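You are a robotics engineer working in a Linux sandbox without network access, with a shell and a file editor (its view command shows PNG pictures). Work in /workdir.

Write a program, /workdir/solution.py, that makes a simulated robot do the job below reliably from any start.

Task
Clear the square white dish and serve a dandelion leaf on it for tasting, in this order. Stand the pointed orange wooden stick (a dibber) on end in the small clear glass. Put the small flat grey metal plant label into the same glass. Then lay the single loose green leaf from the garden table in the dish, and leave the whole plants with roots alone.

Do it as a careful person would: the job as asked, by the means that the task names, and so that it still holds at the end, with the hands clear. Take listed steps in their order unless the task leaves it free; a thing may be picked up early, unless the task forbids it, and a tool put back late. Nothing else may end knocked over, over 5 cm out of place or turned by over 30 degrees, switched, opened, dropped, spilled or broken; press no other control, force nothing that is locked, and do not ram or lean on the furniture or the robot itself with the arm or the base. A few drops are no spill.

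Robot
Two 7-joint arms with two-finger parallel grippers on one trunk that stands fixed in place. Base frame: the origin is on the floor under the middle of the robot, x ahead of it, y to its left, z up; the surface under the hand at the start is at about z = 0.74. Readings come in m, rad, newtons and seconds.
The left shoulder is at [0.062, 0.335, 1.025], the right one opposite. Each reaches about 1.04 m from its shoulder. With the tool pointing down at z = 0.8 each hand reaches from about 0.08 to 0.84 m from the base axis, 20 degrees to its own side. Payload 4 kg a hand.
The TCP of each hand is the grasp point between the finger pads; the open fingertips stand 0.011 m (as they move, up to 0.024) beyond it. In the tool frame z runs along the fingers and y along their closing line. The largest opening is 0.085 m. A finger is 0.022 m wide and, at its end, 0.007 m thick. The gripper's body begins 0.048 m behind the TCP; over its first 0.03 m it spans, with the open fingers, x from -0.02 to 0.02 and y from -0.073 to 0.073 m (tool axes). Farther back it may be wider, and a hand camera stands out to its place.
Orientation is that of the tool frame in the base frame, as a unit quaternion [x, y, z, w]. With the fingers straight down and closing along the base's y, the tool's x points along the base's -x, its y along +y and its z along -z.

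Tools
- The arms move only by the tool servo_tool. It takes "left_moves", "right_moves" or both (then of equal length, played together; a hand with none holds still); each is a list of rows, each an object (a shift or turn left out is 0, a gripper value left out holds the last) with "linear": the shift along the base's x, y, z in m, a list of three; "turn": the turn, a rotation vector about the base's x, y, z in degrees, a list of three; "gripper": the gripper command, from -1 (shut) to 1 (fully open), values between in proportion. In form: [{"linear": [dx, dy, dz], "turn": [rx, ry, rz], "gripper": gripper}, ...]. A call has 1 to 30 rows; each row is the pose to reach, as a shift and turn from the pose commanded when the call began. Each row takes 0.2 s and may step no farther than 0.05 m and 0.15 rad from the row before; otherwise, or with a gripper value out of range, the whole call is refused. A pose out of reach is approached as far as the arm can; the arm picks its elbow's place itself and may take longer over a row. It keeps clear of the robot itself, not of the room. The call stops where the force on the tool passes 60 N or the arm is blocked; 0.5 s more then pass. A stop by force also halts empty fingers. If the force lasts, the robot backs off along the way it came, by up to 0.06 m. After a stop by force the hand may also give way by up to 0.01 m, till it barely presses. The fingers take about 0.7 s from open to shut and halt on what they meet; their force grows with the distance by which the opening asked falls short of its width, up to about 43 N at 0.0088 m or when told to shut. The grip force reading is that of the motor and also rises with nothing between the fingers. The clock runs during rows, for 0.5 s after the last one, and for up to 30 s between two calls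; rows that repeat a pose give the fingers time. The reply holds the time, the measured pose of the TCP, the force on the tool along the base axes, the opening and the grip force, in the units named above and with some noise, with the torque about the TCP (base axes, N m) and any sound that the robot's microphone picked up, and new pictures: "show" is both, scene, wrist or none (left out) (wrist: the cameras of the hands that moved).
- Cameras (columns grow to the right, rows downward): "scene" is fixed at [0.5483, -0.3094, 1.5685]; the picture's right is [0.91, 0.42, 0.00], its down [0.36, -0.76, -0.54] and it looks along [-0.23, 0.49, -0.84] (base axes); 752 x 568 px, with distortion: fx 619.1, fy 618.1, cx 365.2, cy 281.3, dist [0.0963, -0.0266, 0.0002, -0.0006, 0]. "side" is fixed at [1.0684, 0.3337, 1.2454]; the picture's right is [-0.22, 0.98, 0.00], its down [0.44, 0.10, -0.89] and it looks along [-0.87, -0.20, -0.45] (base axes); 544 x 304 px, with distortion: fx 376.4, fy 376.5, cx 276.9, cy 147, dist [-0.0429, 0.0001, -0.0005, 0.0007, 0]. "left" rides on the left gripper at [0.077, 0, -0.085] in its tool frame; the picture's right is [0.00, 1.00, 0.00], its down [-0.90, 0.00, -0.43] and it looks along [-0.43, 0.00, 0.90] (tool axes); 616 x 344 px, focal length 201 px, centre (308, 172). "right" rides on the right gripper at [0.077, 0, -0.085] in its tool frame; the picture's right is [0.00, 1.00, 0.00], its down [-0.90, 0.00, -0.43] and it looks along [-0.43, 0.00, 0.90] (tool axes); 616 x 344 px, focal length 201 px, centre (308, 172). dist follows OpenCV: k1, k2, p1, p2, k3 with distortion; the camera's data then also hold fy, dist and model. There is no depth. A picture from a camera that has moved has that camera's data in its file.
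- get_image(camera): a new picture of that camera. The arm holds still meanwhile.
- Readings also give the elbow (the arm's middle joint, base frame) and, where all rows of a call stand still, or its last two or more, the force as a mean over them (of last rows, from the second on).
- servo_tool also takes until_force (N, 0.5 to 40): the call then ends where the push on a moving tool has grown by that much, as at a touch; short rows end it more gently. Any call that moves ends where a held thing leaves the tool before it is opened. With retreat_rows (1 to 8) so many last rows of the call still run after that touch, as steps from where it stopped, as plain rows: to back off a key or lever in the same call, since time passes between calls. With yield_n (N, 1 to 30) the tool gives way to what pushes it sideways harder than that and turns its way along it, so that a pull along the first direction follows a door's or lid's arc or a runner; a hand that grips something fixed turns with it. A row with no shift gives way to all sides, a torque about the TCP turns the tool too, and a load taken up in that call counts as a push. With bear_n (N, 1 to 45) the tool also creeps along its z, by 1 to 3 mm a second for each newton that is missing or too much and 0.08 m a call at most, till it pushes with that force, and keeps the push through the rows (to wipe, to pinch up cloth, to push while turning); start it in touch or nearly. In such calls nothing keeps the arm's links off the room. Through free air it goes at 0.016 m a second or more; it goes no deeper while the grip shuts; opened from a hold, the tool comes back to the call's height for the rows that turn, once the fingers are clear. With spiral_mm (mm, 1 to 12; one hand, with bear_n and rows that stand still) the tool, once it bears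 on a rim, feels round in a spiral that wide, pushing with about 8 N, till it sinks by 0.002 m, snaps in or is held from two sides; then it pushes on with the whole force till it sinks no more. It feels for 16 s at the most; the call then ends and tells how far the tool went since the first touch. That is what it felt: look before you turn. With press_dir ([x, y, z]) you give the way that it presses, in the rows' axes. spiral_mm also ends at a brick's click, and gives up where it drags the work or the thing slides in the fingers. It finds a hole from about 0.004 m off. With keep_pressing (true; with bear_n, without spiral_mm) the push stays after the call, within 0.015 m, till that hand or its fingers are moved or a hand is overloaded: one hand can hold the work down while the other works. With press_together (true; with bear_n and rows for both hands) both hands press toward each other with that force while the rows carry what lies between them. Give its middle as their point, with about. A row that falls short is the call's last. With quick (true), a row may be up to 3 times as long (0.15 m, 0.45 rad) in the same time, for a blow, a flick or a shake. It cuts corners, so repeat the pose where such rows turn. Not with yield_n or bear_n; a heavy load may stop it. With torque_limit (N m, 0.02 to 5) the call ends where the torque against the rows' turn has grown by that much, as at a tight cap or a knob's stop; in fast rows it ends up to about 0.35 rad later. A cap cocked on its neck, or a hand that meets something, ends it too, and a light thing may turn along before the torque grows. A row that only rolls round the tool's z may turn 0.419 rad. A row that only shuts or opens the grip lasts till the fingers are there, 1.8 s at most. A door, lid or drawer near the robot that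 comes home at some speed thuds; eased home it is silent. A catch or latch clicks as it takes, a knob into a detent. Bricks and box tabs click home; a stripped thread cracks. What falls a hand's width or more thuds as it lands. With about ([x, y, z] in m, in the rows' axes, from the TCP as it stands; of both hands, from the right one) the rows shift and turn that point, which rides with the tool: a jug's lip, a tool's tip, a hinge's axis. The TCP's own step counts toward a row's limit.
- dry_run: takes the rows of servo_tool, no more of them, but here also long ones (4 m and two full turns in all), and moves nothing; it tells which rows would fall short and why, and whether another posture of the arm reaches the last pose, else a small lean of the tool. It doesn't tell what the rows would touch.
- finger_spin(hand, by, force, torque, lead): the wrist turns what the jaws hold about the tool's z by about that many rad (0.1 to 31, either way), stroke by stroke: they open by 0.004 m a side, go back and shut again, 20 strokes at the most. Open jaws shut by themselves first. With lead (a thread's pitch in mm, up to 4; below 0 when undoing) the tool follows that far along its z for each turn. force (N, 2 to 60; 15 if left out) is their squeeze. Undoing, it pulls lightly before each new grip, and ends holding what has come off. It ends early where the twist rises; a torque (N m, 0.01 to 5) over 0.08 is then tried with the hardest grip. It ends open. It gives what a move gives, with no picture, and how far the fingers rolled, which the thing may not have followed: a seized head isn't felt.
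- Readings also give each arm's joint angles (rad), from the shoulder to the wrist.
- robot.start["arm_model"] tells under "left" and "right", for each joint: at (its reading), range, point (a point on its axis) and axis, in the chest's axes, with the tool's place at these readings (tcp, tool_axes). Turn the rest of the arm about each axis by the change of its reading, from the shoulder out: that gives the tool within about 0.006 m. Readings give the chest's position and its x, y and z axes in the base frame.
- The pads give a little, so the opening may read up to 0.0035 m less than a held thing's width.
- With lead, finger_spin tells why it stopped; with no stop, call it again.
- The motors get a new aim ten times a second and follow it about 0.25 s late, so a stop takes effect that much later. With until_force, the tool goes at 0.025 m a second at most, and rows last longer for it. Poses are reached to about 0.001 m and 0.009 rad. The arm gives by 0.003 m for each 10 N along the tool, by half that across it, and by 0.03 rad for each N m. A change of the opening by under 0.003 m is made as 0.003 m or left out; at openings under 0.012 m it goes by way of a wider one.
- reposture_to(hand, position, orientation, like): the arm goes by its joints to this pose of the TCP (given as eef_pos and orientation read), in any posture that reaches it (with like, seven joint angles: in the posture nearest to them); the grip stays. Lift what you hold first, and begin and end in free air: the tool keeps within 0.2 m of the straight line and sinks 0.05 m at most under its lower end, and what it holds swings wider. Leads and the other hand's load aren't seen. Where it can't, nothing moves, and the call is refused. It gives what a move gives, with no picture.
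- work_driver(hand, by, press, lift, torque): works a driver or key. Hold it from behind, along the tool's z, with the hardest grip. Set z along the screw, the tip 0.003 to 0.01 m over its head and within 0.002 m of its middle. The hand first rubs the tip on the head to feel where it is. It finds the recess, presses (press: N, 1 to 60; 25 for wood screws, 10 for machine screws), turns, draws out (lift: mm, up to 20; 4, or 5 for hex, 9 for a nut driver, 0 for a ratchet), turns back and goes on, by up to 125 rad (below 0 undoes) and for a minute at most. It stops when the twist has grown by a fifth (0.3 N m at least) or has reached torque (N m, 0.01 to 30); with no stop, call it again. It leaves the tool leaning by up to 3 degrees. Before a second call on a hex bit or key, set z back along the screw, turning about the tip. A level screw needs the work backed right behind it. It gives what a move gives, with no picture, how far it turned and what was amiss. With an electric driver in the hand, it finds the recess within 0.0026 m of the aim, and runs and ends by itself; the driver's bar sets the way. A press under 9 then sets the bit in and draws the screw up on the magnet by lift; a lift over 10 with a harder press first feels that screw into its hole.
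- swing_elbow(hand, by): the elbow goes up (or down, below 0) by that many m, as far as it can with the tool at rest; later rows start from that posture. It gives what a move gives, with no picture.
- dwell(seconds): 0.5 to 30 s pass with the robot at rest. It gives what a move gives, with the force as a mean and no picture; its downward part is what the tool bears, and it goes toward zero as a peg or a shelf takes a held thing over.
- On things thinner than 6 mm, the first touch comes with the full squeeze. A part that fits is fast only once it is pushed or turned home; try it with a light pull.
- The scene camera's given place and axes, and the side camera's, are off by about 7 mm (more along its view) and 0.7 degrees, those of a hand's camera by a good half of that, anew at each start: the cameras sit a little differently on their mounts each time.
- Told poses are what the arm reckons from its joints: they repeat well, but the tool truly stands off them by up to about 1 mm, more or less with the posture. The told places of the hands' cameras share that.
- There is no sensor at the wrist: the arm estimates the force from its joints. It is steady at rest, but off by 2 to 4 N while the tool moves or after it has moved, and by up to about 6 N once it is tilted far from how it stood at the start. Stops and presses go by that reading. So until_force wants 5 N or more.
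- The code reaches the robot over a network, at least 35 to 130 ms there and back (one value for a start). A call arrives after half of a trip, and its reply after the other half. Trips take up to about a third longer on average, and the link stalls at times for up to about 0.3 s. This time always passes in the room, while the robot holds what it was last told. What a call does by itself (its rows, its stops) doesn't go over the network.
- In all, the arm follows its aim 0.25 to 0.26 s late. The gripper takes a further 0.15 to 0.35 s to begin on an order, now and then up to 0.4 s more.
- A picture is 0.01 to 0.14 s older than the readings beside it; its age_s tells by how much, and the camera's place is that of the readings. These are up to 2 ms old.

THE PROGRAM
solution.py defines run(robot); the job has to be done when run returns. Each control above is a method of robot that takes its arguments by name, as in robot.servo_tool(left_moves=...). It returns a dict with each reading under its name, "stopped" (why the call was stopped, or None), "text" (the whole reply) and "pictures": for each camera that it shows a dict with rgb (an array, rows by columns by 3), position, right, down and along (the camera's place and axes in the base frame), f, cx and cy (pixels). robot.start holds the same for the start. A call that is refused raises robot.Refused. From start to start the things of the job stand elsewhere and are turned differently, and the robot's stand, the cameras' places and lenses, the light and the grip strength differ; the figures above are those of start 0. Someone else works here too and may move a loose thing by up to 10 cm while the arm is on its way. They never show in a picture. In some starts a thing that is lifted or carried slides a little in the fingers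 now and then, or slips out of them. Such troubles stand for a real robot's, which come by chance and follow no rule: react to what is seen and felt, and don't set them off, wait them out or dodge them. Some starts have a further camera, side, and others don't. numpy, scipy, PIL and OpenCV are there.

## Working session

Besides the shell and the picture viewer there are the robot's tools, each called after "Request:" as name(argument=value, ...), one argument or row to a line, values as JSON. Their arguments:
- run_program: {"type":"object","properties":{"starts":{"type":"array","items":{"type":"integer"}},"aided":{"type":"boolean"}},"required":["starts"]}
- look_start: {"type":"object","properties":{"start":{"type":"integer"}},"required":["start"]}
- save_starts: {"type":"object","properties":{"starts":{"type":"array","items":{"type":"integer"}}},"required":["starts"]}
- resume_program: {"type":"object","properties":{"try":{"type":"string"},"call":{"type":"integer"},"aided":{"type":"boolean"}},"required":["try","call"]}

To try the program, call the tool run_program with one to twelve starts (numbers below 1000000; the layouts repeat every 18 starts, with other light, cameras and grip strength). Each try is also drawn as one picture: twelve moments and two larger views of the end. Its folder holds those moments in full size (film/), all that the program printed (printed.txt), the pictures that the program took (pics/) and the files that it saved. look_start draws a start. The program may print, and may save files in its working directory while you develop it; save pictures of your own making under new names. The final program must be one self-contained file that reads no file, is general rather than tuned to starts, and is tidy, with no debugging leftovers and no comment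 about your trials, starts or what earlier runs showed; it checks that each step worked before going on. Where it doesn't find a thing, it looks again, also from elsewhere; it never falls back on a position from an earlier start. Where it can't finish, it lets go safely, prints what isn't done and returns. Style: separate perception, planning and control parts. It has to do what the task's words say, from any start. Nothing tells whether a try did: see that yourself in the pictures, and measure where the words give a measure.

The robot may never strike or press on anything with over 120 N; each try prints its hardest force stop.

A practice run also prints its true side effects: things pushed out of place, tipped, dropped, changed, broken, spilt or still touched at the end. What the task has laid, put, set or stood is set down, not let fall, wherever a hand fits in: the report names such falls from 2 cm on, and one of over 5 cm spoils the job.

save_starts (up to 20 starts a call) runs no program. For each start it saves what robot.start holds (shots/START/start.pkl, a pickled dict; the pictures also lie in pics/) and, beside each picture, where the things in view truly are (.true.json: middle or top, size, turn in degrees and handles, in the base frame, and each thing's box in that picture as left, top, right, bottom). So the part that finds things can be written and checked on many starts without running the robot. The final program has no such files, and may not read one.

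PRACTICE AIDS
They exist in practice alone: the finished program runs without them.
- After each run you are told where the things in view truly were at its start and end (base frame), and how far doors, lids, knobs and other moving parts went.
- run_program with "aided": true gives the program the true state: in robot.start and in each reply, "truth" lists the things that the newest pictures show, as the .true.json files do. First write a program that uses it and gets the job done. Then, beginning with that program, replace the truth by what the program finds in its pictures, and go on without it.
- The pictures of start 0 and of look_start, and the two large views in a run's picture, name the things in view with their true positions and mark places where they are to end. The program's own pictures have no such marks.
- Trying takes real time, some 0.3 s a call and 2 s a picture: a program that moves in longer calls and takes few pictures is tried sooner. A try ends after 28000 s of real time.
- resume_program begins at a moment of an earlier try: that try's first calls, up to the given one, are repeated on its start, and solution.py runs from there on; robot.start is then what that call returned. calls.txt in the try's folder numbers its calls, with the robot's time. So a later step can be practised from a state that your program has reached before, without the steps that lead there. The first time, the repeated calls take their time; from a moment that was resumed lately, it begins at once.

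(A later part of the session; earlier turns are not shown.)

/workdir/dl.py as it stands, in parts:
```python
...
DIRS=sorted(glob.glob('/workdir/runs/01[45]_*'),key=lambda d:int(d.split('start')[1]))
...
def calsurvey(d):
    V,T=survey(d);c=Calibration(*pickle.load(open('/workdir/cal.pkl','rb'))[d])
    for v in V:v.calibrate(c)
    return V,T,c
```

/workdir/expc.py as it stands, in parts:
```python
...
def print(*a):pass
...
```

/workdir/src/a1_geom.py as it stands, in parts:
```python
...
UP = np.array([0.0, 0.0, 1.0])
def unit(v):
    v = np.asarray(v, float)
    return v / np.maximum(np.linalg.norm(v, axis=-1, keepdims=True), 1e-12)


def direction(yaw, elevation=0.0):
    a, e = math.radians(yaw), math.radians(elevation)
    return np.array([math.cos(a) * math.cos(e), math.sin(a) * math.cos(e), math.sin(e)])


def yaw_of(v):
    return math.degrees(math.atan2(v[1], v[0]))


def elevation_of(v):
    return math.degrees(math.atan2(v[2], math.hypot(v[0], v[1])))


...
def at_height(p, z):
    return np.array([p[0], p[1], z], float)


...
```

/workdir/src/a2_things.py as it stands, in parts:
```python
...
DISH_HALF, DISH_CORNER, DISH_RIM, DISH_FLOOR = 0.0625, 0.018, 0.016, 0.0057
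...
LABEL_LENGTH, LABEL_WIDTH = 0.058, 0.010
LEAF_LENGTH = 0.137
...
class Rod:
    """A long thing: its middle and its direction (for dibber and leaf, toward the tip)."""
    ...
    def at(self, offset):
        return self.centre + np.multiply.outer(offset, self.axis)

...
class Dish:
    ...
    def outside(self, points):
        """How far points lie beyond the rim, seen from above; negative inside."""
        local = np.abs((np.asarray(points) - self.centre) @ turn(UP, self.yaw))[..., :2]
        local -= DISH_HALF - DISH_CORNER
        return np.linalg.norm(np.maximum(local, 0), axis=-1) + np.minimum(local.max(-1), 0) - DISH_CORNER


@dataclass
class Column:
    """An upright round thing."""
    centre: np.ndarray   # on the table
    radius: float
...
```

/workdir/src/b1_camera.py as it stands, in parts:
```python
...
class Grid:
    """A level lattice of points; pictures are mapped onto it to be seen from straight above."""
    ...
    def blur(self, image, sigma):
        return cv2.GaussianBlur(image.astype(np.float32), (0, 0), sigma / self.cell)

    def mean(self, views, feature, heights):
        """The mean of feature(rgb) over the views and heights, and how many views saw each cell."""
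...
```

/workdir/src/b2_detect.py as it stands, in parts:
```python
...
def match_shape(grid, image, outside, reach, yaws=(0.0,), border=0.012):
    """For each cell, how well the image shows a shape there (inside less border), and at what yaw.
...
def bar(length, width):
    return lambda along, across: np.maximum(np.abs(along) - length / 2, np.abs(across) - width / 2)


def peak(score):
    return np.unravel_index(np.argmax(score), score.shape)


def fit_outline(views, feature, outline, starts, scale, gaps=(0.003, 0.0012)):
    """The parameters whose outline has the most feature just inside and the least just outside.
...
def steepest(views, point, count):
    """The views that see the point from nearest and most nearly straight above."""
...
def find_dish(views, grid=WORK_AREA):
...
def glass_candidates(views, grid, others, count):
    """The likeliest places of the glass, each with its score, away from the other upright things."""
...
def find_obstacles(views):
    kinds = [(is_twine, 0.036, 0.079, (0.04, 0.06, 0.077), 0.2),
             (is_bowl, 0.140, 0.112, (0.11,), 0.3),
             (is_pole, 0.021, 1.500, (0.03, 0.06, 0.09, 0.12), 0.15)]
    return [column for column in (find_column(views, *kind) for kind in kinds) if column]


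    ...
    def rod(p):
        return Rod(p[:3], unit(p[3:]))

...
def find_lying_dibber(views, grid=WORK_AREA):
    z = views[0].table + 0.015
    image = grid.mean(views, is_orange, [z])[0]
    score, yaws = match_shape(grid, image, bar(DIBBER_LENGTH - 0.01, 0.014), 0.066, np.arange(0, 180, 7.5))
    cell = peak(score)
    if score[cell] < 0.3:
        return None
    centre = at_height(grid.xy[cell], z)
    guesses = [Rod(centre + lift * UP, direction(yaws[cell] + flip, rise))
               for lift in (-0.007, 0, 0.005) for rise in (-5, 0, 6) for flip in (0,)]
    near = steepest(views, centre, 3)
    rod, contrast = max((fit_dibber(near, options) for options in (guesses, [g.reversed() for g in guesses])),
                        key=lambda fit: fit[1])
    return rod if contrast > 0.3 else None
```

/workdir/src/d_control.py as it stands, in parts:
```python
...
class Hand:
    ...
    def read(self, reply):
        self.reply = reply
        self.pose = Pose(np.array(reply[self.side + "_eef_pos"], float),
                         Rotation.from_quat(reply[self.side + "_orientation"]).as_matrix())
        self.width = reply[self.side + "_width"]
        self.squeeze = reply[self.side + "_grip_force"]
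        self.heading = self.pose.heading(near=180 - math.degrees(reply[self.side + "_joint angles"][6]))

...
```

View /workdir/v/a.png

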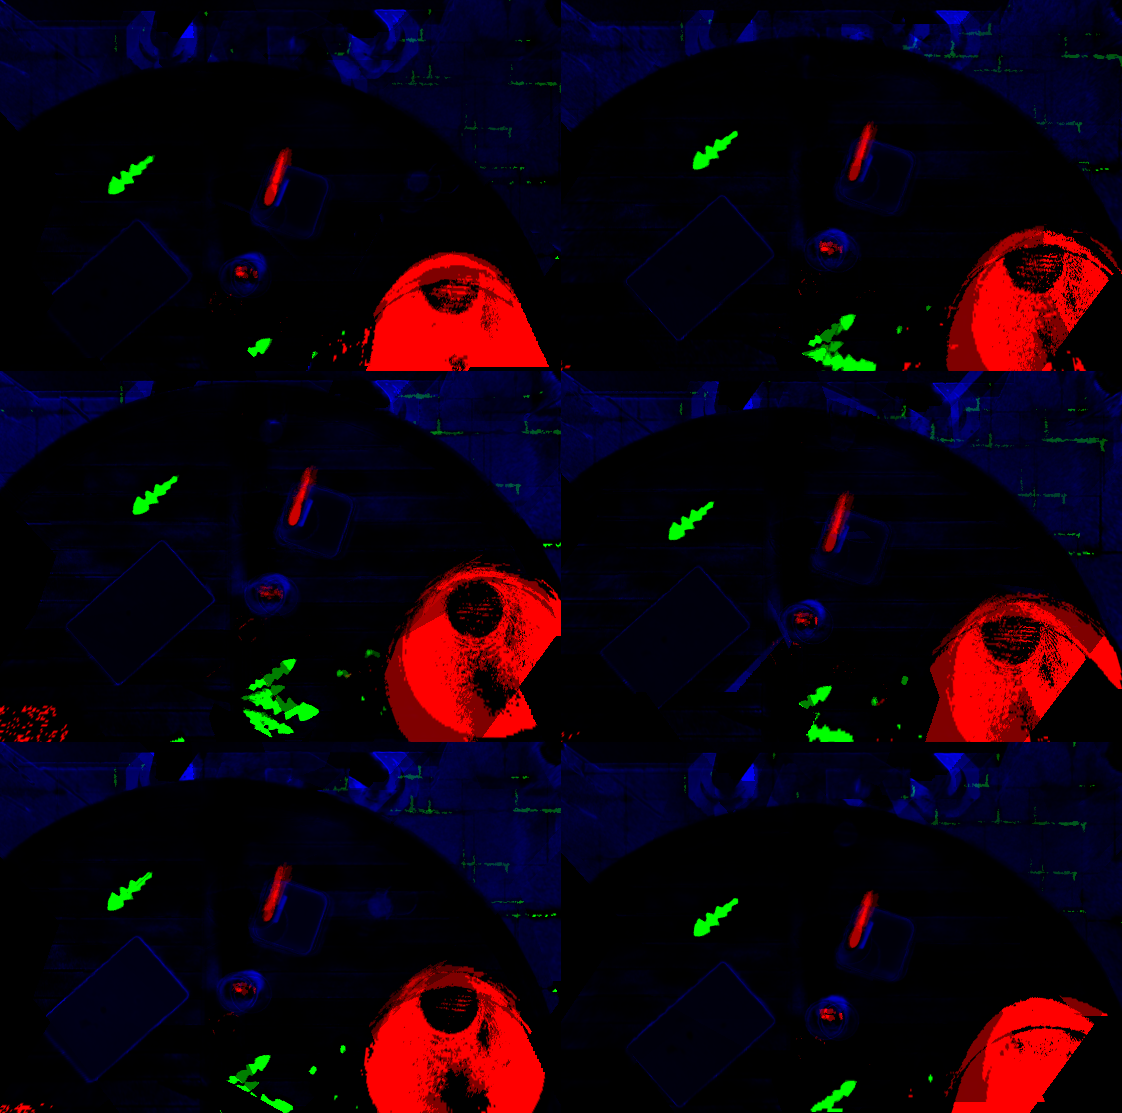

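```bash
cd /workdir && python - <<'E'
import re
p='src/b2_detect.py';s=open(p).read()
s=s.replace("""0.066, np.arange(0, 180, 7.5))
    cell = peak(score)
""","""0.066, np.arange(0, 180, 7.5))
    score -= 3 * np.maximum(grid.blur(image, 0.03) - 0.22, 0)   # an orange thing far larger than the dibber
    cell = peak(score)
""")
s=s.replace("""direction(yaws[cell] + flip, rise))
               for lift in (-0.007, 0, 0.005) for rise in (-5, 0, 6) for flip in (0,)]""","""direction(yaws[cell], rise))
               for lift in (-0.007, 0, 0.005) for rise in (-5, 0, 5)]""")
s+='''
# ---- The label ----

def label_outline(rod, across):
    sides = rod.at(np.linspace(-0.025, 0.025, 14))
    width = np.outer(np.linspace(-0.002, 0.002, 4), across)
    points = [sides + across * LABEL_WIDTH / 2, sides - across * LABEL_WIDTH / 2,
              rod.at(LABEL_LENGTH / 2) + width, rod.at(-LABEL_LENGTH / 2) + width]
    normals = np.repeat([across, -across, rod.axis, -rod.axis], [14, 14, 4, 4], 0)
    return np.vstack(points), normals


def resting_label(x, y, yaw, dish):
    """The label as it lies at that place: on the table, in the dish or across its rim."""
    stations, slopes = np.linspace(-0.028, 0.028, 57), np.linspace(-0.6, 0.6, 121)
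    ground = dish.surface(np.array([x, y, 0.0]) + np.outer(stations, direction(yaw)))
    heights = (ground - np.outer(slopes, stations)).max(1) + 1e-4 * np.abs(slopes)
    lowest = np.argmin(heights)
    return Rod(np.array([x, y, heights[lowest] + 0.001]), unit(direction(yaw) + slopes[lowest] * UP))


def find_lying_label(views, grid, dish, others):
    z = views[0].table + 0.005
    image = grid.mean(views, label_likeness, [z])[0]
    score, yaws = match_shape(grid, image, bar(LABEL_LENGTH - 0.004, LABEL_WIDTH - 0.002), 0.03,
                              np.arange(0, 180, 7.5), border=0.007)
    for column in others:
        score[np.linalg.norm(grid.xy - column.centre[:2], axis=-1) < column.radius] = 0
    cell = peak(score)
    if score[cell] < 0.15:
        return None
    best, contrast = fit_outline(steepest(views, at_height(grid.xy[cell], z), 2), label_likeness,
                                 lambda p, view: label_outline(resting_label(*p, dish), direction(p[2] + 90)),
                                 [[*grid.xy[cell], yaws[cell]]], [0.003, 0.003, 5], gaps=(0.003, 0.002))
    return resting_label(*best, dish) if contrast > 0.2 else None


# ---- The leaf ----

def find_leaf(views, grid, z):
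    """The green shape that is as large as one leaf and lies by itself; a whole plant is far larger."""
    image, seen = grid.mean(views, is_leaf, [z])
    green = cv2.morphologyEx((image > 0.4).astype(np.uint8), cv2.MORPH_OPEN, np.ones((2, 2), np.uint8)) > 0
    groups, count = ndimage.label(ndimage.distance_transform_edt(~green) * grid.cell < 0.012)
    unknown = seen < 0.5
    unknown[[0, -1], :] = unknown[:, [0, -1]] = True
    leaves = []
    for index in range(1, count + 1):
        points = grid.xy[green & (groups == index)]
        if not 0.0005 < len(points) * grid.cell ** 2 < 0.0032 or unknown[groups == index].any():
            continue
        middle = points.mean(0)
        axis, across = np.linalg.svd(points - middle, full_matrices=False)[2]
        along = (points - middle) @ axis
        if along.max() > -along.min():   # the blade is broadest toward its tip
            axis, along = -axis, -along
        if 0.085 < np.ptp(along) < 0.15 and np.ptp(points @ across) < 0.055:
            centre = middle + (along.max() - LEAF_LENGTH / 2) * axis
            leaves.append((len(points), Rod(at_height(centre, z), np.r_[axis, 0.0])))
    return max(leaves, key=lambda leaf: leaf[0])[1] if leaves else None

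'''
open(p,'w').write(s)
p='src/a2_things.py';s=open(p).read()
s=s.replace(""" - DISH_CORNER

""",""" - DISH_CORNER

    def surface(self, points):
        \"\"\"The height of the dish, or else of the table, under the points.\"\"\"
        return self.centre[2] + np.interp(self.outside(points), [-0.0095, -0.004, -0.001, 0.0],
                                          [DISH_FLOOR, DISH_RIM, DISH_RIM, 0.0])

""")
open(p,'w').write(s)
E
cat > t3.py <<'E'
from dl import *
for d in DIRS:
    V,T,c=calsurvey(d);S=V[:6]
    t=time.time();D=find_dish(S);t1=time.time()-t
    e=lambda a,k:((a-np.array(T[k]['centre']))*1000).round(1)
    D2=find_dish(V[7:9])
    print(d[-7:],'dish',e(D.centre,'square dish')[:2],round(D.yaw%90,1),e(D2.centre,'square dish')[:2],round(D2.yaw%90,1),end=' ')
    t=time.time();r=find_lying_dibber(S);t1=time.time()-t
    r2=find_lying_dibber(V[7:9],Grid(r.centre[:2],0.18,0.002))
    print('   dibber',*[(e(r.centre,'wooden dibber'),round(yaw_of(r.axis),1),round(elevation_of(r.axis),1)) for r in (r,r2)])
    o=np.array(T['wooden dibber']['centre'])-[0.48,0.162,0.76]
    O=find_obstacles(S);print('   obst',[(k.centre-o)[:2].round(3) for k in O],end=' ')
    l=find_lying_label(V[7:8],Grid(D.centre[:2],0.18,0.0015),D2,O)
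    print('label',l and (e(l.centre,'zinc plant label'),round(yaw_of(l.axis),1)),end=' ')
    print('leaf',[l and (e(l.centre,'dandelion leaf')[:2],round(yaw_of(l.axis),1)) for l in (find_leaf(S,WORK_AREA,c.table+0.002),find_leaf(V[9:],WORK_AREA,c.table+0.002))])
    t=time.time();G=glass_candidates(S,Grid((0.5,0.15),(0.3,0.45),0.0015),O,2);t1=time.time()-t
    G2=glass_candidates(V[6:7],Grid(T['small glass']['centre'][:2],0.14,0.001),O,2)
    print('   glass',[(e(g,'small glass')[:2],round(s,2)) for g,s in G+G2])
E
python t3.py | sed 's/array//g;s/[][]//g'
```

```text
start18 dish 0.2 0.3 71.4  0.4 -0.3 71.2    dibber ((0. , 0.6, 0.9), 161.4, 4.3) ((-0.5,  0.3,  0.7), 161.7, 1.7)
   obst (0.504, 0.084), (0.7  , 0.504), (0.756, 0.052) label ((-1.3, -1.1, -0.4), 160.6) leaf ((2.8, 0.6), -51.4), ((2.7, 0.1), -51.0)
   glass ((-0.5,  0.5), 0.45), ((  8.5, 323. ), 0.27), ((0., 0.), 0.74), ((121., -42.), 0.32)
start20 dish -0.2 -0.2 71.7 -0.1 -0.5 71.0    dibber (( 0.1, -1.2,  0.6), 161.5, 4.5) ((-0.4, -1. ,  0.9), 161.7, 3.2)
   obst (0.504, 0.081), (0.708, 0.509), (0.756, 0.053) label (( 0.1, -0.7, -0.4), 158.2) leaf ((2.4, 0.2), -51.0), ((2.5, 0.3), -51.2)
   glass ((-1.5,  0. ), 0.65), (( 102. , -373.5), 0.26), (( 0., -1.), 0.77), ((32., 67.), 0.28)
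start21 dish 1.4 1.7 71.4 1.5 1.4 71.2    dibber (( 0.5,  0.8, -0.2), 161.4, 4.7) (( 1.1,  0.4, -1.8), 161.6, 3.4)
   obst (0.506, 0.085), (0.686, 0.493), (0.746, 0.065) label (( 1.6,  0.6, -1.7), 158.5) leaf ((3.4, 1. ), -50.8), ((3.5, 1.1), -50.9)
   glass ((0.5, 2.5), 0.47), (( -32.5, -308. ), 0.26), ((1., 2.), 0.73), (( 9., 89.), 0.26)
start22 dish  1.6 -1.7 71.0  1.7 -1.7 70.8    dibber (( 1.4, -2.1,  1.5), 161.2, 3.8) (( 1.4, -2. ,  1.6), 161.5, 2.7)
   obst (0.508, 0.083), (0.7  , 0.495), (0.756, 0.051) label (( 1.3, -2.2,  0.6), 159.4) leaf (( 3.4, -0.9), -51.3), ((2.9, 0.2), -51.3)
   glass (( 1., -1.), 0.53), ((-63.5, 170. ), 0.24), (( 1., -2.), 0.75), ((49., 56.), 0.33)
start25 dish -0.7  0.3 71.2 -0.6  0.1 71.4    dibber ((-1.1,  0.5,  0.7), 161.5, 3.4) ((-0.9,  0.6,  0.9), 161.5, 3.2)
   obst (0.506, 0.088), (0.706, 0.508), (0.754, 0.052) label ((-1.7, -0.5, -0.1), 158.5) leaf ((1.2, 0.8), -50.8), ((1.4, 1. ), -51.0)
   glass ((-1. , -0.5), 0.49), ((305.,   1.), 0.28), ((-1.,  0.), 0.76), ((114.,  57.), 0.4)
start27 dish 1.1 0.7 71.3 1.2 0.7 71.1    dibber (( 1.1, -0.1,  1.1), 161.2, 4.3) ((0.9, 0.2, 1.8), 161.3, 3.5)
   obst (0.504, 0.085), (0.708, 0.505), (0.756, 0.053) label ((1.2, 0.2, 0.5), 158.3) leaf ((2. , 1.5), -51.4), ((3. , 0.7), -51.0)
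   glass ((0.5, 0.5), 0.62), ((-25. , 126.5), 0.27), ((1., 1.), 0.76), ((118.,  -7.), 0.32)
start28 dish -0.9 -0.4 71.4 -0.7 -1.1 71.2    dibber ((-1. , -1.4,  1. ), 161.3, 4.3) ((-1.1, -1.6,  0.5), 161.6, 2.8)
   obst (0.504, 0.081), (0.704, 0.505), (0.752, 0.053) label ((-0.8, -1.9,  0.5), 158.3) leaf ((1. , 0.7), -50.9), ((1.3, 0.6), -51.1)
   glass ((-1., -1.), 0.7), ((  87.5, -253. ), 0.27), ((-1., -1.), 0.76), ((135.,  -6.), 0.3)
start31 dish 1.  0.1 71.3  1.3 -0.4 71.3    dibber (( 0.9, -0.1,  1. ), 161.4, 4.3) ((1. , 0.1, 1.6), 161.4, 3.3)
   obst (0.506, 0.084), (0.662, 0.452), (0.758, 0.056) label ((-0.1, -1.5,  0.1), 159.1) leaf ((3. , 0.7), -51.0), ((3.1, 0.8), -51.4)
   glass ((0.5, 0. ), 0.65), ((-74.5,  75. ), 0.26), ((1., 0.), 0.73), ((119.,  57.), 0.36)
start32 dish 1.5 0.9 71.3 1.8 0.9 71.2    dibber (( 1.4, -0.2,  1.6), 161.2, 3.5) ((1.2, 0.8, 3.7), 161.7, 1.9)
   obst (0.508, 0.087), (0.696, 0.495), (0.756, 0.055) label ((1.3, 0.7, 0.6), 159.7) leaf ((4. , 1.5), -51.3), ((4.3, 1.7), -51.0)
   glass ((1. , 0.5), 0.31), (( -75.5, -110.5), 0.21), ((2., 1.), 0.76), (( 17., -69.), 0.39)
start33 dish 0.3 0.3 71.3  0.4 -0.1 71.3    dibber (( 0.5, -0.7,  0.7), 161.5, 4.2) (( 0.3, -0.8,  0.1), 161.5, 3.4)
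   obst (0.504, 0.081), (0.696, 0.497), (0.756, 0.053) label (( 0.4, -0.7, -0.7), 158.4) leaf ((2.6, 0.4), -51.1), ((2.9, 0.2), -51.0)
   glass (( 0. , -0.5), 0.71), ((57. , 71.5), 0.33), ((0., 0.), 0.8), ((45., 54.), 0.34)
start34 dish -0.6  1.5 71.4 -0.6  1.3 71.2    dibber ((-0.7,  1.4,  0.7), 161.5, 4.1) ((-1.2,  1.7,  1.1), 161.8, 2.3)
   obst (0.504, 0.088), (0.704, 0.508), (0.748, 0.056) label ((-1.8,  0.2, -0.6), 159.7) leaf ((1.2, 2.9), -51.0), ((2. , 1.5), -50.7)
   glass ((-1.5,  1. ), 0.61), (( 291., -173.), 0.23), ((-1.,  1.), 0.74), ((125., -64.), 0.27)
```

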